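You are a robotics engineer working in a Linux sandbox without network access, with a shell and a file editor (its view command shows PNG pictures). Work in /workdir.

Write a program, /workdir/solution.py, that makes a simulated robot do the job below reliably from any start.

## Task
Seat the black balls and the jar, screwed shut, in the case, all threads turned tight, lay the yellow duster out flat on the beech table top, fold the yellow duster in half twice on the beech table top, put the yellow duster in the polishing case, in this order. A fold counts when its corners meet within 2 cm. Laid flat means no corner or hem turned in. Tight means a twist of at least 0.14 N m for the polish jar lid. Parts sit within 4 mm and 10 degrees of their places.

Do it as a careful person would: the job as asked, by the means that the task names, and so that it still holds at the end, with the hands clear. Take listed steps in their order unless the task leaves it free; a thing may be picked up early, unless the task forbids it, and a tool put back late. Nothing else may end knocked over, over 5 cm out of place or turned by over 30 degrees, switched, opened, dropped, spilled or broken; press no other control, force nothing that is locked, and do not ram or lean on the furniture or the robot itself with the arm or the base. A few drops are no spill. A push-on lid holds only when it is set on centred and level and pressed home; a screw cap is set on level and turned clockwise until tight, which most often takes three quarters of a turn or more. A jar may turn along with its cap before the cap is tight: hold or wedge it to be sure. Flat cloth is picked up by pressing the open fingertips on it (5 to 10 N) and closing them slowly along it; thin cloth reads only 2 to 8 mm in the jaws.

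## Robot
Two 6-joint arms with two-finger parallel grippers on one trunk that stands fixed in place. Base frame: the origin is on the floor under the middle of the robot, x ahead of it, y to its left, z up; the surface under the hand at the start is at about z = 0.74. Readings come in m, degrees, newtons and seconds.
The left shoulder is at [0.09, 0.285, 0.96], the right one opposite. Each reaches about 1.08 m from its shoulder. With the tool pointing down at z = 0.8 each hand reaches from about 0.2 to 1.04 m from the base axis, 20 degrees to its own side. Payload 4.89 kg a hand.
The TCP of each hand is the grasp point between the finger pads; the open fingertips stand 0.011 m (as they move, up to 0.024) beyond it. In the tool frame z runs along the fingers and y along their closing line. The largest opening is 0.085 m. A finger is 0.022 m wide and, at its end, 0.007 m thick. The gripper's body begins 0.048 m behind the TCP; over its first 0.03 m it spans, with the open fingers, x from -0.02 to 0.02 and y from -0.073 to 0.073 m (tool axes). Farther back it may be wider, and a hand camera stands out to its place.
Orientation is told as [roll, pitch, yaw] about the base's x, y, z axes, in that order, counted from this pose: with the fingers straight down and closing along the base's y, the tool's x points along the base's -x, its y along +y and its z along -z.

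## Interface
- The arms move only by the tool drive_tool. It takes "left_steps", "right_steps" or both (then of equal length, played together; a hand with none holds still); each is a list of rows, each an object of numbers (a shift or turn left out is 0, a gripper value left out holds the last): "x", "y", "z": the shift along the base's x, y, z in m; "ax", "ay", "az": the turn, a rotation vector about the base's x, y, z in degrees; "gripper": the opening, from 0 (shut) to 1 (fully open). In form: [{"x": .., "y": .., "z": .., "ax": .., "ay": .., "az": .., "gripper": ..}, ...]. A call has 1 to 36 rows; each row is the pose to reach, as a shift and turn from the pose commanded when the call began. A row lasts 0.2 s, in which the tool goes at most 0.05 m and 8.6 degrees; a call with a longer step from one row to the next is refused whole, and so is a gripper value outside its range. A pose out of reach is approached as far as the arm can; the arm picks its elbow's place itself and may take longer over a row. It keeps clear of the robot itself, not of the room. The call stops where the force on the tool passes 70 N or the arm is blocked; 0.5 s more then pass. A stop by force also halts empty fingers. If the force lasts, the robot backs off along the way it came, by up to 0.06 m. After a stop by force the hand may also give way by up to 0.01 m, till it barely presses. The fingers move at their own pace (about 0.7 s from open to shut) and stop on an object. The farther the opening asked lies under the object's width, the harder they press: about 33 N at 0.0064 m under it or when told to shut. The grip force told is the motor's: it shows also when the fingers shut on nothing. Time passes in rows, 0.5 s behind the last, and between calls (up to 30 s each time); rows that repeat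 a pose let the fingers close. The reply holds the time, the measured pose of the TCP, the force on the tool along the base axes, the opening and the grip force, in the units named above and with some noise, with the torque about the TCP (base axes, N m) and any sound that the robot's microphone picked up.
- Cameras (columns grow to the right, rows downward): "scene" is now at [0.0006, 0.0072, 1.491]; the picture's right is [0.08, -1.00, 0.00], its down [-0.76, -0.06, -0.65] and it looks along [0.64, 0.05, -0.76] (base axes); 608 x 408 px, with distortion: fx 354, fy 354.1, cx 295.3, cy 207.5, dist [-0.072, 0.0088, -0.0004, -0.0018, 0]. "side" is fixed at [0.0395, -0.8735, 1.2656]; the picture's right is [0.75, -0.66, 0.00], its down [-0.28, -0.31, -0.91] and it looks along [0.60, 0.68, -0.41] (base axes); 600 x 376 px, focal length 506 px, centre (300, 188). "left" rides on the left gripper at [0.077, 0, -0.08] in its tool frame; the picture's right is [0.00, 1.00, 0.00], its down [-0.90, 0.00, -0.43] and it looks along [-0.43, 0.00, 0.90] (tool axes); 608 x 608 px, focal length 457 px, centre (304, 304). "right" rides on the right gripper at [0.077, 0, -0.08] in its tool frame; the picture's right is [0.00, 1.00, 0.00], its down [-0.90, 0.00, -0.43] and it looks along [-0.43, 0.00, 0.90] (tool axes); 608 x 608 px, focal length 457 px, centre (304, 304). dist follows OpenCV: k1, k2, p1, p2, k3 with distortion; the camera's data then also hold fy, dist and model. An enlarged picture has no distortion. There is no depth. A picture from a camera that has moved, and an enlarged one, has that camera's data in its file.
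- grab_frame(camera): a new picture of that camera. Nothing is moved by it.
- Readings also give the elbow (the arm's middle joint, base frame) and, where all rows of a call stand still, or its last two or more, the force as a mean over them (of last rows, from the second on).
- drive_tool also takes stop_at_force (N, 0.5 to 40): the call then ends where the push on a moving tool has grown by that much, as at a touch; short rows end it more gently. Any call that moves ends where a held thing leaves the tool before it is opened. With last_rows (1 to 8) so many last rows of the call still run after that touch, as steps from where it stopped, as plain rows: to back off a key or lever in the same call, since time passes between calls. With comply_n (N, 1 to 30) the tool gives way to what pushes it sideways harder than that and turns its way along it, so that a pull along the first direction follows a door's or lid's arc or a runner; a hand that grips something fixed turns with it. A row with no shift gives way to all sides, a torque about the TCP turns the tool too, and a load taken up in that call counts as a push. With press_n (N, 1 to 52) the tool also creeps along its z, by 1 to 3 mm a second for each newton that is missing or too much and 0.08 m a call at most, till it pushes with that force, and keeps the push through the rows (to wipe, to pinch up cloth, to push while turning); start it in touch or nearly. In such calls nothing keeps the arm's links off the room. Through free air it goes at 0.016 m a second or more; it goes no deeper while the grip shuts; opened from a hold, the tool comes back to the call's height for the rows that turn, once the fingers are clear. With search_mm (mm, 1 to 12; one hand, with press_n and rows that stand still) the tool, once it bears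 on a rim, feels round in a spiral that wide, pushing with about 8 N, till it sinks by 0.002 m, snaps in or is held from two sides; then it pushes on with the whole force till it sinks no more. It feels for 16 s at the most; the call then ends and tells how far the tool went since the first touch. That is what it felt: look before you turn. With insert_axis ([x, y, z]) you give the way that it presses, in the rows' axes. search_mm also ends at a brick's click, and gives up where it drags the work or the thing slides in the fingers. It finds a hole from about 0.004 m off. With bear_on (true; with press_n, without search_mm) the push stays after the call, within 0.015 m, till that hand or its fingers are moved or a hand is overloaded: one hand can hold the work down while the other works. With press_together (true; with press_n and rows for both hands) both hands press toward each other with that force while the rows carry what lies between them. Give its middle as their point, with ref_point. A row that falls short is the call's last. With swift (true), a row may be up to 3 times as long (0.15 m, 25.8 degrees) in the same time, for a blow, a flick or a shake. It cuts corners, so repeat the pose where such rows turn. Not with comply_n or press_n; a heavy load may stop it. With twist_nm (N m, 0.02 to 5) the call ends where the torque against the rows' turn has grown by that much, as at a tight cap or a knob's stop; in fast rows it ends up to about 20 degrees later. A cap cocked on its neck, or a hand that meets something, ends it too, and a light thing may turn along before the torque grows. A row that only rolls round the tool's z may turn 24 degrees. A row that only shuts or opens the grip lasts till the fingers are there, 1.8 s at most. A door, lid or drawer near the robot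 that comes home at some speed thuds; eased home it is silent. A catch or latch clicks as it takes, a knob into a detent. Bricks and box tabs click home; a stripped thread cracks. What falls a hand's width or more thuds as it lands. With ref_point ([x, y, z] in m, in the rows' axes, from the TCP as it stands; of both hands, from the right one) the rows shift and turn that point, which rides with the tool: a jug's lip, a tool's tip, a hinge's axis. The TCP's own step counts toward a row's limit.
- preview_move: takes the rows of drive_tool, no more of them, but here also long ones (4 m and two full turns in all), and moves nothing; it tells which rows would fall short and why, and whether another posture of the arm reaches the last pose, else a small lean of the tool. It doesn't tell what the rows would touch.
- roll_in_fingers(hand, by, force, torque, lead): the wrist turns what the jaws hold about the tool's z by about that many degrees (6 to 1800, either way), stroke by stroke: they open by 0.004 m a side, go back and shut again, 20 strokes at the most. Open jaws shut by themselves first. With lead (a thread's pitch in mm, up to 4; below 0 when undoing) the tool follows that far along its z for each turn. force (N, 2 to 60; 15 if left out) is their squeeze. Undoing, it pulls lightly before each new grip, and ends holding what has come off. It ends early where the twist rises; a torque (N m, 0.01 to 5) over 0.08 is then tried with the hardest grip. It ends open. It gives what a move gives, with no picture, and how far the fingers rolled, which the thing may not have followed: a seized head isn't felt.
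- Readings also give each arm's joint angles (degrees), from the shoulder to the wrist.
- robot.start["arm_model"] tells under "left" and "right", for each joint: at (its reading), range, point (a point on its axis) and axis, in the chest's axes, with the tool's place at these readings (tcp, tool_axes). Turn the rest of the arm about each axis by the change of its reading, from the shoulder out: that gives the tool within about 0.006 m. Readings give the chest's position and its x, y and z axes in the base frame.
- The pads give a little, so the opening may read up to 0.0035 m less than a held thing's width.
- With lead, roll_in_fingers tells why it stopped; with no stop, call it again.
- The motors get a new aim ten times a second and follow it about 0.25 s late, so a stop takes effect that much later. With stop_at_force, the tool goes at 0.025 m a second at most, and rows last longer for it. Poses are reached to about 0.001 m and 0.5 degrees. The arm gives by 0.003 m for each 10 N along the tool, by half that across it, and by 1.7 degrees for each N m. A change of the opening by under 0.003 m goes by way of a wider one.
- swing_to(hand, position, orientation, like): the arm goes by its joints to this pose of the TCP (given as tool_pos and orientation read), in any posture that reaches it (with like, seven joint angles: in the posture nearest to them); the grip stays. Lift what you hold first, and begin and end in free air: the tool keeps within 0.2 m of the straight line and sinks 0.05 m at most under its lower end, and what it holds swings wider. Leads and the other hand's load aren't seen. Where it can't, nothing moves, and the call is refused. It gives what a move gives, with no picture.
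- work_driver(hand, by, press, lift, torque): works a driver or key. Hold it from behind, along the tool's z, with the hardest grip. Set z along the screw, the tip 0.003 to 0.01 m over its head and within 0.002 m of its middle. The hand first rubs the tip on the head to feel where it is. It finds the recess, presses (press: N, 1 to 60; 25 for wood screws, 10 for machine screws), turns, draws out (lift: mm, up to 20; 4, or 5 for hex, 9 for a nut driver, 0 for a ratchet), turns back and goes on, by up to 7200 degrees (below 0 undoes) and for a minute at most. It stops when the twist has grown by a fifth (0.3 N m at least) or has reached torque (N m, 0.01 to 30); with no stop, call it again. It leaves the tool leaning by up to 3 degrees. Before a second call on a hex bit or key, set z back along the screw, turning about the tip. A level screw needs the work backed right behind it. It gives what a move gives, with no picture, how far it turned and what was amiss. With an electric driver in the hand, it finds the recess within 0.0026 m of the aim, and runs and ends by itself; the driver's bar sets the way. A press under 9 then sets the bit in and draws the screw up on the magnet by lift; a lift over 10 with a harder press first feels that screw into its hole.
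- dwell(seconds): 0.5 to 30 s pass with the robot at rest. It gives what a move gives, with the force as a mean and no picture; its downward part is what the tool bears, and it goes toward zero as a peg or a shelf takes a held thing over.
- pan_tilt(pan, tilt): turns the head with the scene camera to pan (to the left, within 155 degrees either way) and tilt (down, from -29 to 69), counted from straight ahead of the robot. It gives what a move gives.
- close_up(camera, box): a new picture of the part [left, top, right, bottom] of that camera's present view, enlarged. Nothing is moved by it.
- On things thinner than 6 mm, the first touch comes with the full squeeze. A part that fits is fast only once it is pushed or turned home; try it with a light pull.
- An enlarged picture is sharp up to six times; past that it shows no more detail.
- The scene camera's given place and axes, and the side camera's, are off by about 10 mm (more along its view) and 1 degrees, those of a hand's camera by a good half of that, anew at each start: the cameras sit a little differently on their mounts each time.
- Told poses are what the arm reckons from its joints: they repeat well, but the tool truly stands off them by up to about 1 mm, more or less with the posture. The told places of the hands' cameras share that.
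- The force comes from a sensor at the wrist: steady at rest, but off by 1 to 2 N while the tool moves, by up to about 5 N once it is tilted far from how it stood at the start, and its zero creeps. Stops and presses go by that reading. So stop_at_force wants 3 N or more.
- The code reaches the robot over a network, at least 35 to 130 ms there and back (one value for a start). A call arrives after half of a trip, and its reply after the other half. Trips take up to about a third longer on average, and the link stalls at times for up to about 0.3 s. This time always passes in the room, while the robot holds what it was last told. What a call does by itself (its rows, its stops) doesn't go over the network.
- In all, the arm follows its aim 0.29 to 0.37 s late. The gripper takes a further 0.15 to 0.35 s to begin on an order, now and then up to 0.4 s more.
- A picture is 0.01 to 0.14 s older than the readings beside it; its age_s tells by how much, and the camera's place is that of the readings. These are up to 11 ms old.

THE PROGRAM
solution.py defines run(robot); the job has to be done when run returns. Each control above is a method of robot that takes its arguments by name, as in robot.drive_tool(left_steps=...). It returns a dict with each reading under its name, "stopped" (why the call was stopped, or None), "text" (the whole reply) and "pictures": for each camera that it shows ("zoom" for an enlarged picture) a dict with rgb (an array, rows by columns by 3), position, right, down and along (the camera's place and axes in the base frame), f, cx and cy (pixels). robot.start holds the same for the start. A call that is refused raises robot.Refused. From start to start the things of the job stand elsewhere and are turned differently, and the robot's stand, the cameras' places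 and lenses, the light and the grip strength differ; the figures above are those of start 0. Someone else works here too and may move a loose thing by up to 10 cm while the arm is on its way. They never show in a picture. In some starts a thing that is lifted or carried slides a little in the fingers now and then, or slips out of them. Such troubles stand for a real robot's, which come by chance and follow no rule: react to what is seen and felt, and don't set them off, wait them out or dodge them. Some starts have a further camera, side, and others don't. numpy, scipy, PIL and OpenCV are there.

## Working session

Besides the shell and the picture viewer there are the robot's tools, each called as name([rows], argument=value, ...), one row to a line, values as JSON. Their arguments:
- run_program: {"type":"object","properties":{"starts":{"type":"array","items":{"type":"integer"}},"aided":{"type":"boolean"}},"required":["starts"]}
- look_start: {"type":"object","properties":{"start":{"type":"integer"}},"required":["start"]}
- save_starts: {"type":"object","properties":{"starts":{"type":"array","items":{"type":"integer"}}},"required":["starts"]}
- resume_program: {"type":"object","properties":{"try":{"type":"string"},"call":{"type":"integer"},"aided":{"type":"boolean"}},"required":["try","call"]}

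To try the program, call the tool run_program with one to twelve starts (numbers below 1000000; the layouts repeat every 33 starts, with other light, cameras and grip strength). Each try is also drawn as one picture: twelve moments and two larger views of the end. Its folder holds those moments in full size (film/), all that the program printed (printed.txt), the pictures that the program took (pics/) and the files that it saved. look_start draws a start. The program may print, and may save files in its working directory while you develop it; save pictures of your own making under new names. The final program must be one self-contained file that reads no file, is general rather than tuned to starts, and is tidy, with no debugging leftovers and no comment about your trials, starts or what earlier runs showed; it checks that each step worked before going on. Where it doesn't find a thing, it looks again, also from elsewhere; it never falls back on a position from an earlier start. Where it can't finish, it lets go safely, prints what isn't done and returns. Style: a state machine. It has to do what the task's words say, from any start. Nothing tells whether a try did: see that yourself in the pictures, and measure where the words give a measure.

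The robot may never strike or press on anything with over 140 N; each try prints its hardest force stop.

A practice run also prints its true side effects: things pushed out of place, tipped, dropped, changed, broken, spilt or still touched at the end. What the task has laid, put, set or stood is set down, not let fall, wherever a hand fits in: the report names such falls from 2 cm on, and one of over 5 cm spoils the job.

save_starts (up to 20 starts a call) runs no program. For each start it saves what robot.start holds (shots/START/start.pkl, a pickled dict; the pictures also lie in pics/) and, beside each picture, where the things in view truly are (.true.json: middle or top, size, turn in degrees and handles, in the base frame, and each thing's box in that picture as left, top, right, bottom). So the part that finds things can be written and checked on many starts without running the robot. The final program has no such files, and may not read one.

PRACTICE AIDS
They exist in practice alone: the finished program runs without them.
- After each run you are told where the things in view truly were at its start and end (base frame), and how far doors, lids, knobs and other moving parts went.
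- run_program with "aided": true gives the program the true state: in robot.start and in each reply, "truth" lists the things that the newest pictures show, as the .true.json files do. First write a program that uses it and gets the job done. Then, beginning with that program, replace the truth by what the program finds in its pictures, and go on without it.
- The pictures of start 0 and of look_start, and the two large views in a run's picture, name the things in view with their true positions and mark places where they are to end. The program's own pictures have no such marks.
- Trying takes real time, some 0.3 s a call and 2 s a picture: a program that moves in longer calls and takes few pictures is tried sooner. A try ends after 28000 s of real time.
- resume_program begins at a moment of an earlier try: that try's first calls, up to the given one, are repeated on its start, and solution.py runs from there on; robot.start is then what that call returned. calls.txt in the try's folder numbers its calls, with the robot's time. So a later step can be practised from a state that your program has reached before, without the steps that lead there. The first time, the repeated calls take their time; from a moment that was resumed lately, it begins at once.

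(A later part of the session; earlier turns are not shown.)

```bash
cd /workdir && ls && wc -l src/* && ls runs | tail -15 && nproc
```

```text
an.py
build.py
ed.py
exp
lib.py
log.txt
mock.py
mont.py
old
pics
res.py
runs
shots
solution.py
src
start0
tmp
  343 src/a_core.py
  133 src/b_view.py
   62 src/c_find.py
  123 src/d_parts.py
   57 src/dbg.py
   85 src/e_duster.py
   89 src/f_bench.py
  243 src/g_parts.py
  236 src/h_fingers.py
  282 src/i_folder.py
  116 src/j_job.py
 1769 total
027_start78
028_start78
029_start78
030_start43
030_start46
030_start47
030_start49
030_start51
030_start53
030_start54
030_start56
030_start64
030_start69
030_start71
030_start74
2
```

```bash
cd /workdir && cat src/a_core.py src/b_view.py
```

```text
"""Packs the polishing case: both balls, the jar screwed shut, then the duster, spread and folded twice.

Lengths are in metres and angles in degrees, in the base frame. A pose is (x, y, z, yaw, lean_x, lean_y):
the TCP, the tool's turn about the vertical, and the horizontal way and amount by which the fingers lean.
"""
import contextlib
import enum
import functools
import itertools
import math
from collections import Counter, namedtuple

import cv2
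import numpy as np
from scipy import ndimage
from scipy.optimize import least_squares, minimize
from scipy.spatial.distance import cdist
from scipy.spatial.transform import Rotation

HANDS = ("left", "right")
OTHER = {"left": "right", "right": "left"}
UP = np.array([0.0, 0.0, 1.0])

# The robot
TOOL_DOWN = np.diag([-1.0, 1.0, -1.0])
CAMERA_PLACE = np.array([0.077, 0.0, -0.08])
CAMERA_AXES = np.array([[0.0, 1.0, 0.0], [-0.9026, 0.0, -0.4305], [-0.4305, 0.0, 0.9026]]).T
FULL_OPEN = 0.085
FINGER_HALF_WIDTH = 0.011
TRUNK_ROOM = 0.33
ROW_KEYS = ("x", "y", "z", "ax", "ay", "az")
MAX_ROWS = 36

# The things
TABLE_Z = 0.74
BALL_RADIUS = 0.0064
REST_LIFT = 0.0048
JAR_FLATS, JAR_SHOULDER, JAR_HEIGHT, POLISH_RADIUS = 0.042, 0.034, 0.045, 0.0147
LID_RADIUS, LID_HEIGHT = 0.0205, 0.012
CASE_HALF, CASE_HEIGHT, CASE_FLOOR = np.array([0.1385, 0.1043]), 0.020, 0.005
TRAY_AT, TRAY_HALF = np.array([-0.034, 0.0]), 0.0975
POCKET_AT = np.array([0.0922, 0.0])
SOCKETS_AT = np.array([[0.0922, 0.07], [0.0922, -0.07]])
DUSTER_SIDE = 0.293


class Setback(Exception):
    """A step did not work out; the state machine recovers and tries it again."""


# ---------------------------------------------------------------- geometry

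def unit(vector):
    return vector / max(math.hypot(*vector), 1e-9)


def distance(a, b):
    return math.dist(a, b)


def heading(angle):
    return np.array([np.cos(np.radians(angle)), np.sin(np.radians(angle))])


def bearing(vector):
    return math.degrees(math.atan2(vector[1], vector[0]))


def wrap(angle, period=360.0):
    return (angle + period / 2) % period - period / 2


def above(points, height):
    """Points of the plan at a height over the table."""
    points = np.asarray(points, float)[..., :2]
    return np.concatenate([points, np.full(points.shape[:-1] + (1,), TABLE_Z + height)], axis=-1)


def ring(centre, radius, count=24, start=0.0):
    return np.asarray(centre)[:2] + radius * heading(start + np.arange(count) * 360 / count).T


def rectangle(half):
    return np.array([[1, 1], [-1, 1], [-1, -1], [1, -1]]) * half


def midpoints(corners):
    return (corners + np.roll(corners, 1, axis=0)) / 2


def divided(rows, parts=4):
    """The rows, with others set in evenly between them."""
    return np.vstack([rows[:1]] + [np.linspace(a, b, parts + 1)[1:] for a, b in itertools.pairwise(rows)])


class Frame:
    """An origin and a direction in the plan."""

    def __init__(self, origin, angle):
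        self.origin, self.angle = np.array(origin, float), float(angle)
        self.axes = np.array([heading(angle), heading(angle + 90)])

    def to_base(self, points):
        return self.origin + np.asarray(points) @ self.axes

    def to_local(self, points):
        return (np.asarray(points)[..., :2] - self.origin) @ self.axes.T


def rotation(vector):
    return cv2.Rodrigues(np.radians(vector))[0]


def tool_axes(pose):
    return rotation([pose[5], -pose[4], 0.0]) @ rotation([0.0, 0.0, pose[3]]) @ TOOL_DOWN


def turn_between(pose, goal):
    return Rotation.from_matrix(tool_axes(goal) @ tool_axes(pose).T).as_rotvec(degrees=True)


def shifted(pose, shift):
    moved = np.array(pose, float)
    moved[:len(shift)] += shift
    return moved


def raised(pose, rise):
    return shifted(pose, UP * rise)


def tip_length(width):
    """How far the fingertips stand beyond the TCP; they swing on an arc as they close."""
    return 0.057 * np.sqrt(1 - (width / 0.114 - 0.103) ** 2) - 0.0329


def pose_with(offset, point, yaw, lean=(0.0, 0.0)):
    """The pose that brings a place given in tool axes to a point."""
    pose = np.r_[point, yaw, lean]
    return shifted(pose, -tool_axes(pose) @ offset)


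def place_of(offset, pose):
    return pose[:3] + tool_axes(pose) @ offset


TIP = UP * tip_length(0.0)


# ---------------------------------------------------------------- arms

class Arm:
    """Reach and outline of one arm, taken from the robot's own joint model."""

    def __init__(self, model, chest):
        point, axis = np.array(model["point"]) + chest, np.array(model["axis"])
        tcp = np.array(model["tcp"]) + chest
        self.base = point[0]
        self.upper = np.linalg.norm(np.cross(point[3] - point[1], axis[1]))
        self.fore = np.linalg.norm(np.cross(point[4] - point[3], axis[1]))
        self.inset = (point[5] - point[0]) @ axis[1]
        self.knuckle = abs((point[6] - point[5]) @ axis[5])
        self.tool = abs((tcp - point[5]) @ axis[6])

    def azimuth(self, point):
        out = np.asarray(point)[:2] - self.base[:2]
        return bearing(out) - np.degrees(math.asin(self.inset / max(math.hypot(*out), abs(self.inset))))

    def wrist(self, pose):
        """The three wrist joints, from the forearm's end to the tool's root."""
        along = tool_axes(pose)[:, 2]
        root = pose[:3] - self.tool * along
        x, y = heading(self.azimuth(root) + 90)
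        middle = root - self.knuckle * unit(np.array([-along[2] * y, along[2] * x, along[0] * y - along[1] * x]))
        return middle - (self.inset * x, self.inset * y, 0.0), middle, root

    def spare(self, pose):
        """The stretch that the arm has left at a pose; below zero it is out of reach."""
        end, middle, root = self.wrist(pose)
        roughly = pose[3] - self.azimuth(root)
        roll = roughly + wrap(bearing((middle - root) @ tool_axes(pose)) - roughly)
        return self.upper + self.fore - 0.010 - distance(end, self.base) if abs(roll) < 165 else -1.0

    def leaning(self, offset, point, yaw, lean=(0.0, 0.0), most=60):
        """Like pose_with, leaning outward as much as it takes to reach; None if that is too much."""
        out = heading(self.azimuth(point))
        for more in range(0, most + 1, 2):
            pose = pose_with(offset, point, yaw, lean + more * out)
            if self.spare(pose) >= 0:
                return pose
        return None

    def pitching(self, offset, point, yaw, tilt=0.0, most=34):
        """Like leaning, but about the fingers' closing line only, which thus stays level."""
        sense = np.sign(heading(yaw) @ heading(self.azimuth(point))) or 1.0
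        for pitch in np.arange(tilt * sense, most + 1, 2) * sense:
            pose = pose_with(offset, point, yaw, pitch * heading(yaw))
            if min(self.spare(pose), self.spare(raised(pose, 0.04))) >= 0:
                return pose
        return None

    def lifted(self, pose, height):
        """A pose over the given one with the TCP at least this high, leaning as reach asks."""
        point = above(pose, max(height, pose[2] - TABLE_Z))
        reached = self.leaning(np.zeros(3), point, pose[3], pose[4:])
        return np.r_[point, pose[3:]] if reached is None else reached

    def spheres(self, pose):
        """Centres and radii of spheres that cover the forearm, wrist, gripper and camera."""
        end, middle, root = self.wrist(pose)
        span, way = distance(end, self.base), unit(end - self.base)
        along = (span ** 2 + self.upper ** 2 - self.fore ** 2) / (2 * span)
        elbow = self.base + along * way + np.sqrt(max(self.upper ** 2 - along ** 2, 0)) * unit(UP - way * way[2])
        gripper = np.array([[0, 0, 0.01], [0, 0.03, -0.03], [0, -0.03, -0.03], [0, 0.035, -0.065],
                            [0, -0.035, -0.065], CAMERA_PLACE, [0, 0, -0.11], [0, 0, -0.15], [0, 0, -0.19]])
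        centres = np.vstack([np.linspace(elbow, end, 7), (end + middle) / 2, middle, root,
                             pose[:3] + gripper @ tool_axes(pose).T])
        return centres, np.r_[[0.06] * 10, 0.02, [0.027] * 4, 0.03, [0.048] * 3]


class Rig:
    """The robot's calls, with its latest readings and the hand cameras' true mounts."""

    def __init__(self, robot):
        self.robot = robot
        self.readings = dict(robot.start)
        chest = np.array(robot.start["chest position"])
        self.arms = {hand: Arm(robot.start["arm_model"][hand], chest) for hand in HANDS}
        self.mounts = {hand: np.zeros(6) for hand in HANDS}
        self.facing = 0.0

    def call(self, name, **arguments):
        reply = getattr(self.robot, name)(**arguments)
        self.readings.update(reply)
        DBG.call(self, name, arguments, reply)  #DBG
        return reply

    def width(self, hand):
        return self.readings[hand + "_width"]

    def force(self, hand):
        return np.array(self.readings[hand + "_ft_force"])

    def pose(self, hand):
        position = np.array(self.readings[hand + "_tool_pos"])
        turn = Rotation.from_euler("xyz", self.readings[hand + "_orientation"], degrees=True)
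        along = turn.apply(-UP)
        lean = unit(along[:2]) * np.degrees(np.arctan2(np.linalg.norm(along[:2]), -along[2]))
        upright = Rotation.from_rotvec([-lean[1], lean[0], 0.0], degrees=True) * turn
        azimuth = self.arms[hand].azimuth(position)
        return np.r_[position, azimuth + wrap(upright.as_rotvec(degrees=True)[2] - azimuth), lean]

    def gap(self, poses):
        """The least room between the two arms at these poses."""
        (left, left_radii), (right, right_radii) = (self.arms[hand].spheres(poses[hand]) for hand in HANDS)
        return (cdist(left, right) - left_radii[:, None] - right_radii).min()

    def follow(self, paths, pace=0.045, turn_pace=7.5, width=None, **options):
        """Moves the hands together through their lists of poses; returns why that was stopped, or None."""
        tracks = {hand: [self.pose(hand)] for hand in paths}
        for goals in zip(*paths.values()):
            legs = [(track[-1], goal) for track, goal in zip(tracks.values(), goals)]
            length = max(max(distance(a[:3], b[:3]) / pace, distance(a[3:], b[3:]) / turn_pace) for a, b in legs)
            for track, (a, b) in zip(tracks.values(), legs):
                track.extend(np.linspace(a, b, int(length) + 2)[1:])
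        done, last = 0, len(next(iter(tracks.values()))) - 1
        while done < last:
            end = min(done + MAX_ROWS, last)
            while any(distance(pose[3:], track[done][3:]) > 150
                      for track in tracks.values() for pose in track[done:end + 1]):
                end -= 1
            steps = {hand + "_steps": [self.row(track[done], pose, width) for pose in track[done + 1:end + 1]]
                     for hand, track in tracks.items()}
            stopped = self.call("drive_tool", **steps, **options)["stopped"]
            if stopped:
                return stopped
            done = end
        return None

    @staticmethod
    def row(origin, pose, width):
        row = dict(zip(ROW_KEYS, np.r_[pose[:3] - origin[:3], turn_between(origin, pose)].tolist()))
        if width is not None:
            row["gripper"] = float(np.clip(width / FULL_OPEN, 0, 1))
        return row

    def move_all(self, paths, **options):
        """Like follow, for moves that have to arrive."""
        if any(pose is None for path in paths.values() for pose in path):
            raise Setback("a pose is out of reach")
        stopped = self.follow(paths, **options)
        if stopped:
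            raise Setback(stopped)
        for hand, path in paths.items():
            if distance(self.pose(hand)[:3], path[-1][:3]) > 0.015:
                raise Setback(f"the {hand} hand fell short of its goal")

    def move(self, hand, *path, **options):
        self.move_all({hand: path}, **options)

    def travel(self, hand, goal, height=0.11, **options):
        """Goes to a pose by a way that keeps the TCP at least this high over the table."""
        if goal is None:
            raise Setback("a pose is out of reach")
        other = OTHER[hand]
        if any(self.gap({hand: pose, other: self.pose(other)}) < 0.06
               for pose in np.linspace(self.pose(hand), goal, 8)[1:]):
            self.park(other)
        self.move(hand, *self.way_to(hand, goal, height), **options)

    def way_to(self, hand, goal, height):
        return [self.arms[hand].lifted(pose, height) for pose in (self.pose(hand), goal)] + [goal]

    def park(self, hand):
        """Draws a hand back to its own side, out of the other's way and view."""
        arm = self.arms[hand]
        place = above(arm.base[:2] + 0.45 * heading(self.facing + (20 if hand == "left" else -20)), 0.35)
        if distance(self.pose(hand)[:3], place) > 0.03:
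            self.move(hand, *self.way_to(hand, np.r_[place, arm.azimuth(place), 0, 0], 0.11))

    def touch(self, hand, depth, force=4.0):
        """Sinks by at most this depth; tells whether the tool met something."""
        return bool(self.follow({hand: [raised(self.pose(hand), -depth)]}, pace=0.003, stop_at_force=force))

    def grip(self, hands, *widths, **options):
        rows = [{"gripper": float(np.clip(width / FULL_OPEN, 0, 1))} for width in widths]
        self.call("drive_tool", **{hand + "_steps": rows for hand in hands}, **options)

    def view(self, hand):
        picture = self.call("grab_frame", camera=hand)["pictures"][hand]
        return View.of_hand(picture, self.pose(hand), self.mounts[hand])

    def sighting(self, hand, point, reach, yaw=None, lean=(0.0, 0.0)):
        """The pose whose camera sees a point from this far, clear of the fingers."""
        arm = self.arms[hand]
        offset = CAMERA_PLACE + reach * CAMERA_AXES @ unit(np.array([0.0, -0.17, 1.0]))
        return arm.leaning(offset, point, arm.azimuth(point) if yaw is None else yaw, np.array(lean))

    def look(self, hand, point, reach, yaw=None, lean=(0.0, 0.0)):
        self.travel(hand, self.sighting(hand, point, reach, yaw, lean), width=FULL_OPEN)
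        self.call("dwell", seconds=0.5)
        return self.view(hand)


# ---------------------------------------------------------------- pictures

class View:
    """A picture with the place and lens of its camera."""

    def __init__(self, picture, position=None, axes=None):
        self.picture, self.rgb = picture, picture["rgb"]
        self.position = np.array(picture["position"]) if position is None else position
        self.axes = np.c_[picture["right"], picture["down"], picture["along"]] if axes is None else axes
        self.focal = np.array([picture["f"], picture.get("fy", picture["f"])])
        self.centre = np.array([picture["cx"], picture["cy"]]) - 0.5
        self.radial = np.array(picture.get("dist", (0.0, 0.0)))[:2]

    @classmethod
    def of_hand(cls, picture, pose, mount):
        axes = tool_axes(pose) @ CAMERA_AXES @ Rotation.from_rotvec(mount[3:]).as_matrix()
        return cls(picture, place_of(CAMERA_PLACE + mount[:3], pose), axes)

    def bulge(self, rays):
        square = np.minimum((rays ** 2).sum(axis=-1, keepdims=True), 2.0)
        return 1 + self.radial[0] * square + self.radial[1] * square ** 2

    def project(self, points):
        local = (points - self.position) @ self.axes
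        rays = local[..., :2] / np.maximum(local[..., 2:], 1e-3)
        return (rays * self.bulge(rays) * self.focal + self.centre).astype(np.float32)

    def ground(self, pixels, height=0.0):
        """Where the rays through these pixels come to a height over the table."""
        seen = rays = (np.asarray(pixels, float) - self.centre) / self.focal
        for _ in range(4):
            rays = seen / self.bulge(rays)
        rays = rays @ self.axes.T[:2] + self.axes[:, 2]
        return self.position[:2] + rays[..., :2] * (TABLE_Z + height - self.position[2]) / rays[..., 2:]

    def shows(self, points):
        pixels = self.project(points)
        return ((pixels >= 0) & (pixels <= np.array(self.rgb.shape[1::-1]) - 1)).all(axis=-1)

    def sample(self, points):
        """The picture's green at a list of points in space."""
        return ndimage.map_coordinates(self.rgb[..., 1], self.project(points).T[::-1], order=1, output=np.float32)


class Plan:
    """A view redrawn to scale as seen from above, with its colours told relative to the table's wood."""

    def __init__(self, view, centre, half, scale, height=0.0):
        self.view, self.scale, self.corner = view, scale, np.asarray(centre)[:2] - half
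        steps = np.arange(int(2 * half / scale))
        self.points = self.to_base(np.stack(np.meshgrid(steps, steps), axis=-1))
        pixels = view.project(above(self.points, height))
        self.seen = ((pixels >= 0) & (pixels <= np.array(view.rgb.shape[1::-1]) - 1)).all(axis=-1)
        self.rgb = cv2.remap(view.rgb, pixels, None, cv2.INTER_LINEAR, borderMode=cv2.BORDER_REPLICATE)
        self.light, self.red, self.yellow = np.moveaxis(tones(self.rgb) - wood_tone(view.rgb), -1, 0)

    def to_base(self, cells):
        return self.corner + np.asarray(cells) * self.scale

    def to_cells(self, points):
        return np.round((np.asarray(points)[..., :2] - self.corner) / self.scale).astype(np.int32)

    def inside(self, polygon):
        return cv2.fillPoly(np.zeros(self.seen.shape, np.uint8), [self.to_cells(polygon)], 1) > 0

    def at(self, image, points):
        cells = np.clip(self.to_cells(points), 0, len(image) - 1)
        return image[cells[..., 1], cells[..., 0]]

    def disc(self, size):
        cells = int(size / self.scale) // 2 * 2 + 1
        return cv2.getStructuringElement(cv2.MORPH_ELLIPSE, (cells, cells))

    def blobs(self, mask, speck=0.0, crack=0.0):
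        """The outlines of a mask's patches, largest first, with cracks closed and specks left out."""
        mask = cv2.morphologyEx(mask.astype(np.uint8), cv2.MORPH_CLOSE, self.disc(crack))
        mask = cv2.morphologyEx(mask, cv2.MORPH_OPEN, self.disc(speck))
        contours = cv2.findContours(mask, cv2.RETR_EXTERNAL, cv2.CHAIN_APPROX_NONE)[0]
        outlines = [self.to_base(contour[:, 0]) for contour in contours if cv2.contourArea(contour) > 0]
        return sorted(outlines, key=area, reverse=True)

    def wood(self):
        return self.seen & (self.light > -0.6) & (abs(self.red) < 0.13) & (abs(self.yellow - 0.02) < 0.22)


def tones(rgb):
    """Logarithms of green, of red over green and of green over blue."""
    red, green, blue = np.moveaxis(np.log(cv2.GaussianBlur(rgb.astype(np.float32), (0, 0), 0.8) + 8), -1, 0)
    return np.stack([green, red - green, green - blue], axis=-1)


def wood_tone(rgb):
    """The tones of the light, warm wood in a picture, whatever the camera's exposure and cast."""
    values = tones(rgb)[::3, ::3].reshape(-1, 3)
    light, red, yellow = values.T
    warm = values[(red > 0.02) & (red < 0.42) & (yellow > 0.17) & (yellow < 0.68) & (yellow > red) & (light > 4.4)]
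    if len(warm) < 50:
        return np.array([5.15, 0.21, 0.37], np.float32)
    return np.median(warm[warm[:, 0] > np.percentile(warm[:, 0], 95) - 0.4], axis=0)


def area(outline):
    return cv2.contourArea(np.float32(outline))


def centroid(outline):
    moments = cv2.moments(np.float32(outline) * 1000)
    return np.array([moments["m10"], moments["m01"]]) / moments["m00"] / 1000


def resampled(outline, step):
    closed = np.vstack([outline, outline[:1]])
    run = np.r_[0, np.cumsum(np.linalg.norm(np.diff(closed, axis=0), axis=1))]
    marks = np.arange(0, run[-1], step)
    return np.c_[np.interp(marks, run, closed[:, 0]), np.interp(marks, run, closed[:, 1])]


def hull(points):
    return cv2.convexHull(np.float32(points))[:, 0].astype(float)


def depth_in(outline, point):
    """How far a point lies inside an outline; below zero outside it."""
    return cv2.pointPolygonTest(np.float32(outline), (float(point[0]), float(point[1])), True)


def box_around(outline, towards):
    """The frame and half sizes of the least rectangle round an outline, with its x axis nearest a bearing."""
    centre, _, angle = cv2.minAreaRect(np.float32(outline) * 1000)
    frame = Frame(np.array(centre) / 1000, towards + wrap(angle - towards, 90))
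    return frame, abs(frame.to_local(outline)).max(axis=0)
```

```bash
cd /workdir && cat src/e_duster.py src/f_bench.py
```

```text
# ---------------------------------------------------------------- the duster in pictures

Tip = namedtuple("Tip", "point inward merit")


def duster_mask(plan):
    tint = plan.yellow - plan.red
    possible = plan.seen & (plan.red > -0.25) & (plan.light > -2.0)
    surely = tint[possible & (tint > 0.28)]
    return possible & (tint > (np.clip(0.35 * np.median(surely), 0.14, 0.25) if len(surely) else 0.25))


def line_through(points):
    """The middle of a run of points, its direction from first to last, and their scatter about that line."""
    middle = points.mean(axis=0)
    _, spread, axes = np.linalg.svd(points - middle, full_matrices=False)
    return middle, axes[0] * np.sign(axes[0] @ (points[-1] - points[0])), spread[1] / np.sqrt(len(points))


def crossing(first, second):
    along = np.linalg.lstsq(np.c_[first[1], -second[1]], second[0] - first[0], rcond=None)[0][0]
    return first[0] + along * first[1]


class Shape:
    """The outline of the duster as it lies."""

    def __init__(self, outline):
        self.outline = resampled(ndimage.gaussian_filter1d(outline, 1.0, axis=0, mode="wrap"), 0.001)
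        self.centre = centroid(outline)
        self.cover = area(outline) / DUSTER_SIDE ** 2

    def run(self, index, first, last):
        return self.outline[(index + np.arange(first, last, np.sign(last - first))) % len(self.outline)]

    def tips(self):
        """The outline's points; the merit of each tells how much it looks like a corner of the cloth."""
        back, ahead = (np.roll(self.outline, shift, axis=0) - self.outline for shift in (12, -12))
        bend = np.linalg.norm(back + ahead, axis=1)
        tips = []
        for index in np.flatnonzero((bend > 0.006) & (bend == ndimage.maximum_filter1d(bend, 17, mode="wrap"))):
            point, inward = self.outline[index], unit(back[index] + ahead[index])
            if depth_in(self.outline, point + 0.004 * inward) > 0:
                sides = line_through(self.run(index, -4, -32)), line_through(self.run(index, 4, 32))
                angle = np.degrees(np.arccos(np.clip(sides[0][1] @ sides[1][1], -1, 1)))
                flaws = [(angle - 88) / 16, distance(crossing(*sides), point) / 0.005,
                         (sides[0][2] + sides[1][2]) / 0.002]
                tips.append(Tip(point, inward, 1 / (1 + np.sum(np.square(flaws)))))
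        return tips

    def corners(self):
        """The corners of the four-sided figure that the outline's sides follow, anticlockwise."""
        frame, half = box_around(self.outline, 0.0)
        local = frame.to_local(self.outline) / half
        sides = []
        for angle in (0, 90, 180, 270):
            out, along = local @ heading(angle), abs(local @ heading(angle + 90))
            sides.append(line_through(self.outline[(out > along) & (along < 0.8)]))
        return np.array([crossing(sides[i], sides[(i + 1) % 4]) for i in range(4)])

    def is_folded(self, folds):
        """Whether this is the outline of the duster laid flat and then neatly halved so many times."""
        if not 0.85 < self.cover * 2 ** folds < 1.25:
            return False
        corners = self.corners()
        sides = np.sort(np.linalg.norm(corners - np.roll(corners, 1, axis=0), axis=1))
        excess = sides - DUSTER_SIDE / np.array(((1, 1, 1, 1), (2, 2, 1, 1), (2, 2, 2, 2))[folds])
        dent = max(-depth_in(self.outline, corner) for corner in corners)
        DBG.note(excess=excess, dent=dent)  #DBG
        return dent < (0.009, 0.014, 0.02)[folds] and abs(excess).max() < (0.010, 0.016, 0.018)[folds]


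def find_duster(view, centre, half=0.34, scale=0.001):
    """The duster's shape in a view and whether all of it shows, or None."""
    plan = Plan(view, centre, half, scale, height=0.002)
    blobs = plan.blobs(duster_mask(plan), speck=0.003, crack=0.003)
    if not blobs or area(blobs[0]) < 0.003:
        return None
    hidden = cv2.morphologyEx((~plan.seen | (plan.light < -0.7) & (plan.yellow < -0.12)).astype(np.uint8),
                              cv2.MORPH_OPEN, plan.disc(0.012))
    shape = Shape(blobs[0])
    shape.whole = plan.at(cv2.dilate(hidden, plan.disc(0.008)), shape.outline).sum() < 8
    return shape



# ---------------------------------------------------------------- looking about

class Bench:
    """What is known of the table and the case, and the ways to look at them."""

    def __init__(self, rig):
        self.rig = rig
        self.table = self.half = self.case = None
        self.views = []
        self.calibrated = set()

    def find_table(self, attempt):
        rig = self.rig
        views = [View(rig.robot.start["pictures"]["scene"])]
        if attempt:
            for pan in (-50, 50, 0):
                rig.call("pan_tilt", pan=pan, tilt=58 - 8 * attempt)
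                views.append(View(rig.call("grab_frame", camera="scene")["pictures"]["scene"]))
        found = find_table(views)
        if found is None:
            raise Setback("the table is not in sight")
        self.table, self.half = found
        rig.facing = self.table.angle

    def on_table(self, point, margin):
        """The nearest point that lies this far inside the table's edges."""
        limit = self.half - margin
        return self.table.to_base(np.clip(self.table.to_local(point), -limit, limit))

    def calibrate(self, attempt):
        """Finds how each hand camera sits, from the grain of the table seen from five sides."""
        rig = self.rig
        for hand in [hand for hand in HANDS if hand not in self.calibrated]:
            arm = rig.arms[hand]
            way = heading(bearing(self.table.origin - arm.base[:2]) + 15 * (0, 1, -1)[attempt % 3])
            spot = above(self.on_table(arm.base[:2] + (0.55 + 0.04 * attempt) * way, 0.14), 0.0)
            out = arm.azimuth(spot)
            shots = []
            for turn, reach, lean in ((0, 0.36, (0, 0)), (-75, 0.28, (0, 12)), (0, 0.27, (-15, 0)),
                                      (10, 0.30, (14, 0)), (75, 0.28, (0, -12))):
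                view = rig.look(hand, spot, reach, out + turn, Frame((0, 0), out).to_base(lean))
                shots.append((view.picture, rig.pose(hand)))
            mount = find_mount(shots, spot)
            if mount is None:
                raise Setback(f"the {hand} camera's pictures do not agree")
            rig.mounts[hand] = mount
            self.calibrated.add(hand)

    def nearer_hand(self, point):
        return min(HANDS, key=lambda hand: distance(self.rig.arms[hand].base[:2], point[:2]))

    def overview(self, point, reach, turn=0.0, lean=0.0):
        """A view of a point of the table by the nearer hand, turned and leaning outward by so much."""
        hand = self.nearer_hand(point)
        azimuth = self.rig.arms[hand].azimuth(point)
        self.rig.park(OTHER[hand])
        return self.rig.look(hand, above(point, 0.0), reach, azimuth + turn, lean * heading(azimuth))

    def survey(self, attempt=0):
        """Takes pictures of the whole table top, and finds its edges and the case in them."""
        spots = np.array([[-0.4, 0.55], [-0.4, -0.05], [-0.4, -0.6]]) + 0.15 * heading(120 * attempt) * (attempt > 0)
        self.views = [self.overview(spot, 0.55) for spot in self.table.to_base(spots * self.half)]
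        self.table, self.half = find_table(self.views) or (self.table, self.half)
        case = next(filter(None, (find_case(view, self.table) for view in self.views[::-1])), None)
        if case is None:
            raise Setback("the case is not in sight")
        self.case = case

    def search_views(self):
        """Yields views of the table: those at hand, then new ones, then closer ones from other sides."""
        yield from self.views[::-1]
        self.survey()
        yield from self.views[::-1]
        for along, depth in itertools.product(np.linspace(-0.8, 0.8, 5), (-0.55, 0.4)):
            yield self.overview(self.table.to_base(self.half * (depth, along)), 0.36, turn=60 * np.sign(depth))

    def see_case(self):
        """Measures the case anew; returns a close view of its seats."""
        for _ in range(2):
            view = self.overview(self.case.to_base(POCKET_AT - (0.015, 0)), 0.26)
            case, clarity = fit_case(view, self.case)
            DBG.log("case", case.origin, case.angle, clarity); DBG.pics[-1]["tag"] = "case"  #DBG
            if clarity > 0.33:
                self.case = case
                return view
            self.survey()
        raise Setback("the case's rims do not show")
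```

```bash
cd /workdir && cat src/h_fingers.py src/j_job.py
```

```text
# ---------------------------------------------------------------- handling cloth

# A hold sets the open fingers astride a point and closes them along a bearing, while the hand drifts that way.
# It then takes the point through its stops: rows of x, y, height over the table, turn, and lean in x and y.
Hold = namedtuple("Hold", "point closing drift stops")
Move = namedtuple("Move", "cost routes")
PINCH_FORCE, STROKE_FORCE = 7, 4
EDGE_WIDTH = 0.045
P = dict(depth=0.025, flip=0.013, tilt=35, arch=0.04, scoop=0.026, short=0.008, foldw=0.032)  #DBG


def stop(point, height, turn=0.0, lean=(0.0, 0.0)):
    return np.r_[point, height, turn, lean]


def cheapest(moves):
    return min(filter(None, moves), key=lambda move: move.cost, default=None)


def lower_tip(yaw, lean, width):
    """The end, in tool axes, of the lower pad of a hand that leans along its closing line."""
    return np.array([0.0, -np.sign(heading(yaw + 90) @ lean) * width / 2, tip_length(width)])


class Fingers:
    """Plans and makes the moves of one or both hands on cloth."""

    def __init__(self, rig):
        self.rig = rig

    def postures(self, hand, hold, slack, tilts):
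        """The poses in which a hand can begin a hold, each with its cost and the tilt that it keeps."""
        arm, postures = self.rig.arms[hand], []
        azimuths = [arm.azimuth(point) for point in (hold.point, hold.stops[-1])]
        for turn, side, tilt in itertools.product(range(-slack, slack + 1, 15), (90, -90), tilts):
            yaw = azimuths[0] + wrap(hold.closing + side + turn - azimuths[0])
            wound = max(abs(yaw - azimuths[0]), abs(yaw + hold.stops[-1][3] - azimuths[1]))
            pose = arm.pitching(TIP, above(hold.point, 0.0), yaw, tilt) if wound < 155 else None
            if pose is not None:
                postures.append((abs(turn) / 25 + np.linalg.norm(pose[4:]) / 20 + (wound / 140) ** 3, pose, tilt))
        return postures

    def route(self, hand, hold, first, tilt):
        """A hold's poses: open, closed, and through its stops; None if one is out of reach."""
        line = heading(first[3] + 90)
        drift = hold.drift * np.sign(line @ heading(hold.closing))
        poses = [first, shifted(first, drift * line)]
        for x, y, height, turn, *lean in divided(hold.stops):
            yaw = first[3] + turn
            point = above((x, y) + drift * heading(yaw + 90), height)
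            pose = self.rig.arms[hand].leaning(TIP, point, yaw, lean + tilt * heading(yaw), 76)
            if pose is None or np.linalg.norm(pose[4:]) > 50 + 60 * height:
                return None
            poses.append(pose)
        return [raised(pose, FINGER_HALF_WIDTH * np.sin(np.radians(np.linalg.norm(pose[4:])))) for pose in poses]

    def plan(self, holds, slack=0):
        """The cheapest move that gives one or two holds to the hands, or None."""
        tilts = (0,) if len(holds) == 1 else (0, 10, -10, 20, -20)
        postures = {(hand, index): self.postures(hand, hold, slack, tilts)
                    for hand in HANDS for index, hold in enumerate(holds)}

        @functools.cache
        def route(hand, index, choice):
            return self.route(hand, holds[index], *postures[hand, index][choice][1:])

        def best(hands):
            options = [[(posture[0], hand, index, choice) for choice, posture in enumerate(postures[hand, index])]
                       for index, hand in enumerate(hands)]
            for picks in sorted(itertools.product(*options), key=lambda picks: sum(pick[0] for pick in picks))[:250]:
                routes = {pick[1]: route(*pick[1:]) for pick in picks}
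                if all(routes.values()) and (len(holds) == 1 or all(
                        self.rig.gap(dict(zip(routes, poses))) > 0.02 for poses in zip(*routes.values()))):
                    leans = [distance(poses[-1][4:], hold.stops[-1][4:]) for poses, hold in zip(routes.values(), holds)]
                    return Move(sum(pick[0] for pick in picks) + sum(leans) / 30, routes)
            return None

        return cheapest(map(best, itertools.permutations(HANDS, len(holds))))

    def edge_plan(self, approach, stops):
        """A move that leads the lower fingertip under an edge and takes that through some stops, or None."""
        moves, lean = [], stops[0][4:]
        for hand, arm in self.rig.arms.items():
            yaw = arm.azimuth(approach[0]) + wrap(bearing(lean) + 90 - arm.azimuth(approach[0]), 180)
            route = [pose_with(lower_tip(yaw, lean, EDGE_WIDTH), point, yaw, lean) for point in approach]
            route += [pose_with(TIP, above(row, row[2]), yaw + row[3], row[4:]) for row in divided(stops, 2)]
            spare = min(map(arm.spare, route))
            if spare > 0 and min(math.hypot(*joint[:2]) for joint in arm.wrist(route[0])) > TRUNK_ROOM:
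                moves.append(Move(-spare, {hand: route}))
        return cheapest(moves)

    def slide_plan(self, start, end, turn):
        """A move that keeps both open fingertips on the table from one point to another, or None."""
        moves = []
        for (hand, arm), roll in itertools.product(self.rig.arms.items(), range(-60, 61, 15)):
            yaw = arm.azimuth(start) + roll - turn / 2
            route = [arm.pitching(UP * tip_length(0.08), above(point, 0.0), angle)
                     for point, angle in ((start, yaw), (end, yaw + turn))]
            if all(pose is not None for pose in route):
                moves.append(Move(sum(np.linalg.norm(pose[4:]) for pose in route) / 25 + abs(roll) / 300, {hand: route}))
        return cheapest(moves)

    def hover(self, poses, width, height=0.12):
        """Brings the hands over these poses."""
        rig = self.rig
        goals = {hand: rig.arms[hand].lifted(pose, height) for hand, pose in poses.items()}
        if len(goals) == 1:
            rig.park(OTHER[next(iter(goals))])
        elif any(rig.gap(dict(zip(HANDS, both))) < 0.015
                 for both in zip(*(np.linspace(rig.pose(hand), goals[hand], 12) for hand in HANDS))):
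            for hand in HANDS:
                rig.park(hand)
        rig.move_all({hand: rig.way_to(hand, goal, height) for hand, goal in goals.items()}, width=width)

    def press(self, hands, force, depth=0.035):
        for hand in hands:
            self.rig.touch(hand, depth)
        self.rig.call("drive_tool", **{hand + "_steps": [{"z": 0.0}] * 5 for hand in hands}, press_n=force)

    def land(self, move, width, force, floor=0.0):
        """Presses the fingertips on the cloth where a move begins; it may lie this high over the table."""
        if move is None:
            raise Setback("the duster lies out of reach")
        poses = {hand: raised(route[0], floor) for hand, route in move.routes.items()}
        self.hover(poses, width)
        self.rig.move_all({hand: [raised(pose, 0.04), raised(pose, 0.014)] for hand, pose in poses.items()}, pace=0.025)
        self.press(poses, force, floor + 0.035)

    def rub(self, shifts, widths, force):
        """Takes the pressed fingertips slowly from one opening to another while the hands shift."""
        shares, steps = np.r_[np.linspace(0, 1, 12), 1], {}
        for hand, shift in shifts.items():
            pose = self.rig.pose(hand)
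            steps[hand + "_steps"] = [self.rig.row(pose, shifted(pose, late * shift), np.interp(share, (0, 1), widths))
                                      for late, share in itertools.pairwise(shares)]
        self.rig.call("drive_tool", **steps, press_n=force)

    def begin(self, move, widths, force, floor=0.0):
        self.land(move, widths[0], force, floor)
        self.rub({hand: route[1] - route[0] for hand, route in move.routes.items()}, widths, force)
        self.rig.follow({hand: [raised(self.rig.pose(hand), 0.007)] for hand in move.routes}, pace=0.002)

    def pinch(self, move, width, floor=0.0):
        self.begin(move, (width, 0.0), PINCH_FORCE, floor)
        self.check_hold(move.routes)

    def check_hold(self, hands):
        DBG.widths(hands)  #DBG
        if min(map(self.rig.width, hands)) < 0.0007:
            raise Setback("the fingers have no hold of the duster")

    def arch(self, edge, inward, span):
        """Pushes an edge together until it bulges up between the fingers."""
        point = edge + 0.014 * inward
        move = self.plan([Hold(point, bearing(inward) + 90, 0.0, [stop(point, 0.02)])], slack=15)
        self.begin(move, (0.08, span), 3)
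        self.withdraw(move.routes)

    def scoop(self, move):
        """Slides the lower finger along the table under an arched edge, and takes hold."""
        rig = self.rig
        (hand, route), = move.routes.items()
        self.hover({hand: route[0]}, EDGE_WIDTH)
        rig.move(hand, raised(route[0], 0.04), raised(route[0], 0.012), pace=0.025)
        rig.touch(hand, 0.02)
        level = min(rig.pose(hand)[2] - route[0][2], 0.002) + 0.001
        rig.move(hand, raised(route[0], level), raised(route[1], level), pace=0.008)
        self.close_down(hand)

    def clamp(self, move):
        """Brings the lower finger up under an overhanging edge, and takes hold."""
        (hand, route), = move.routes.items()
        self.hover({hand: route[0]}, EDGE_WIDTH)
        self.rig.move(hand, raised(route[0], 0.04), route[0], pace=0.02)
        self.rig.move(hand, *route[1:3], pace=0.007)
        self.close_down(hand)

    def close_down(self, hand):
        """Shuts the upper finger on the lower one, which keeps its place."""
        DBG.pic(hand, "pinched")  #DBG
        pose = self.rig.pose(hand)
        yaw, lean = pose[3], pose[4:]
        anchor = raised(place_of(lower_tip(yaw, lean, EDGE_WIDTH), pose), 0.001)
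        rows = [self.rig.row(pose, pose_with(lower_tip(yaw, lean, width), anchor, yaw, lean), width)
                for width in np.r_[np.linspace(EDGE_WIDTH, 0, 10), 0, 0]]
        self.rig.call("drive_tool", **{hand + "_steps": rows})
        self.check_hold([hand])

    def slide(self, move):
        self.land(move, 0.08, STROKE_FORCE + 1, floor=0.01)
        (hand, (start, end)), = move.routes.items()
        self.rig.follow({hand: [shifted(self.rig.pose(hand), end - start)]}, pace=0.012, turn_pace=5,
                        press_n=STROKE_FORCE + 1)
        self.withdraw([hand])

    def carry(self, move, first=2, last=None, pace=0.025):
        self.rig.move_all({hand: route[first:last] for hand, route in move.routes.items()}, pace=pace)
        DBG.widths(move.routes)  #DBG

    def stretch(self, move, slack):
        """Draws the hands apart until the held hem is taut; returns the move, widened to match."""
        rig = self.rig
        poses = {hand: rig.pose(hand) for hand in HANDS}
        out = {hand: unit(place_of(TIP, poses[hand]) - place_of(TIP, poses[OTHER[hand]])) for hand in HANDS}
        taut = rig.follow({hand: [shifted(poses[hand], out[hand] * slack / 2)] for hand in HANDS},
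                          pace=0.002, stop_at_force=3)
        gain = distance(rig.pose("left")[:3], poses["left"][:3]) - 0.004 * bool(taut)
        return move._replace(routes={hand: [shifted(pose, gain * out[hand]) for pose in route]
                                     for hand, route in move.routes.items()})

    def outward(self, hand, centre):
        """The way along the fingers' closing line that leads away from a point."""
        pose = self.rig.pose(hand)
        line = heading(pose[3] + 90)
        return line * np.sign(line @ (place_of(TIP, pose)[:2] - centre))

    def withdraw(self, hands):
        rig = self.rig
        rig.follow({hand: [rig.arms[hand].lifted(rig.pose(hand), 0.1)] for hand in hands}, pace=0.02)

    def brush_off(self, hands, centre, length=0.045, rise=0.0):
        """Opens the fingers a little and draws them outward off the cloth, which lays the held part down."""
        rig = self.rig
        rig.follow({hand: [raised(rig.pose(hand), rise / 3)] * 3 for hand in hands}, width=0.016)
        ends = {hand: shifted(rig.pose(hand), np.r_[length * self.outward(hand, centre), rise]) for hand in hands}
        rig.follow({hand: [rig.arms[hand].lifted(end, 0)] for hand, end in ends.items()}, pace=0.01)
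        self.withdraw(hands)

    def unpinch(self, hands, centre, width):
        """Presses the fingers down and opens them outward, which draws the pinched fold flat."""
        self.press(hands, STROKE_FORCE + 1)
        shifts = {hand: self.outward(hand, centre) * (width / 2 + 0.012) for hand in hands}
        self.rub(shifts, (0.004, width + 0.004), STROKE_FORCE + 1)
        self.withdraw(hands)


# ---------------------------------------------------------------- the state machine

class State(enum.Enum):
    """The states, each with what it sees to and how often it may be entered."""
    FIND_TABLE = ("finding the table", 4)
    CALIBRATE = ("measuring the hand cameras", 5)
    SURVEY = ("finding the case", 5)
    BALLS = ("seating the balls", 16)
    JAR = ("seating the jar", 14)
    LID = ("screwing the jar shut", 10)
    INSPECT = ("looking at the duster", 90)
    SPREAD = ("laying the duster flat", 55)
    FOLD_ONCE = ("the first fold", 10)
    FOLD_TWICE = ("the second fold", 12)
    STOW = ("putting the duster in the case", 16)
    CHECK = ("the last check", 5)
    DONE = ("nothing", 1)


class Job:
    """Runs the states; each has a method of its name that makes one attempt and returns the next state."""

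    def __init__(self, robot):
        self.rig = Rig(robot)
        self.bench = Bench(self.rig)
        self.packer, self.folder = Packer(self.bench), Folder(self.bench)
        self.shape = None

    def find_table(self, attempt):
        self.bench.find_table(attempt)
        return State.CALIBRATE

    def calibrate(self, attempt):
        self.bench.calibrate(attempt)
        return State.SURVEY

    def survey(self, attempt):
        self.bench.survey(attempt)
        return State.BALLS

    def balls(self, _):
        return State.JAR if self.packer.seat_balls() else State.BALLS

    def jar(self, _):
        return State.LID if self.packer.seat_jar() else State.JAR

    def lid(self, _):
        return State.INSPECT if self.packer.screw_lid() else State.LID

    def inspect(self, _):
        folder = self.folder
        self.shape = folder.see()
        if not self.shape.is_folded(folder.folds):
            return State.SPREAD
        if folder.folds == 2 and folder.is_stowed(self.shape):
            return State.CHECK
        if min(map(folder.room_by_case, self.shape.outline[::10])) < 0.005:
            return State.SPREAD
        return (State.FOLD_ONCE, State.FOLD_TWICE, State.STOW)[folder.folds]

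    def spread(self, _):
        self.folder.spread(self.shape)
        return State.INSPECT

    def fold_once(self, _):
        self.folder.fold_once(self.shape)
        return State.INSPECT

    def fold_twice(self, _):
        self.folder.fold_twice(self.shape)
        return State.INSPECT

    def stow(self, _):
        self.bench.see_case()
        self.folder.stow(self.shape)
        return State.INSPECT

    def check(self, _):
        view = self.bench.see_case()
        if self.packer.free_seats(view, BALL):
            return State.BALLS
        return State.JAR if self.packer.free_seats(view, LID) else State.DONE

    def let_go(self):
        """Sets down whatever the hands still hold, opens them and lifts them clear."""
        rig = self.rig
        for hand in HANDS:
            with contextlib.suppress(rig.robot.Refused):
                if rig.width(hand) > 0.0007 and rig.readings[hand + "_grip_force"] > 5:
                    rig.touch(hand, rig.pose(hand)[2] - TABLE_Z)
                if rig.pose(hand)[2] < TABLE_Z + 0.1:
                    rig.follow({hand: [raised(rig.pose(hand), 0.002)] * 3}, width=rig.width(hand) + 0.016)
                    self.folder.fingers.withdraw([hand])

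    def run(self):
        state, visits = State.FIND_TABLE, Counter()
        state = getattr(self, "first", state)  #DBG
        while state is not State.DONE and visits[state] < state.value[1]:
            visits[state] += 1
            DBG.log("STATE", state.name); DBG.hook(self, state)  #DBG
            try:
                state = getattr(self, state.name.lower())(visits[state] - 1)
            except (Setback, self.rig.robot.Refused) as trouble:
                print(f"Setback in {state.value[0]}: {trouble}")
                DBG.note(setback=str(trouble))  #DBG
                self.let_go()
        for hand in HANDS:
            with contextlib.suppress(Setback, self.rig.robot.Refused):
                self.rig.park(hand)
        print("The job is done." if state is State.DONE else f"Not done: {state.value[0]} and what follows it.")


def run(robot):
    Job(robot).run()
```

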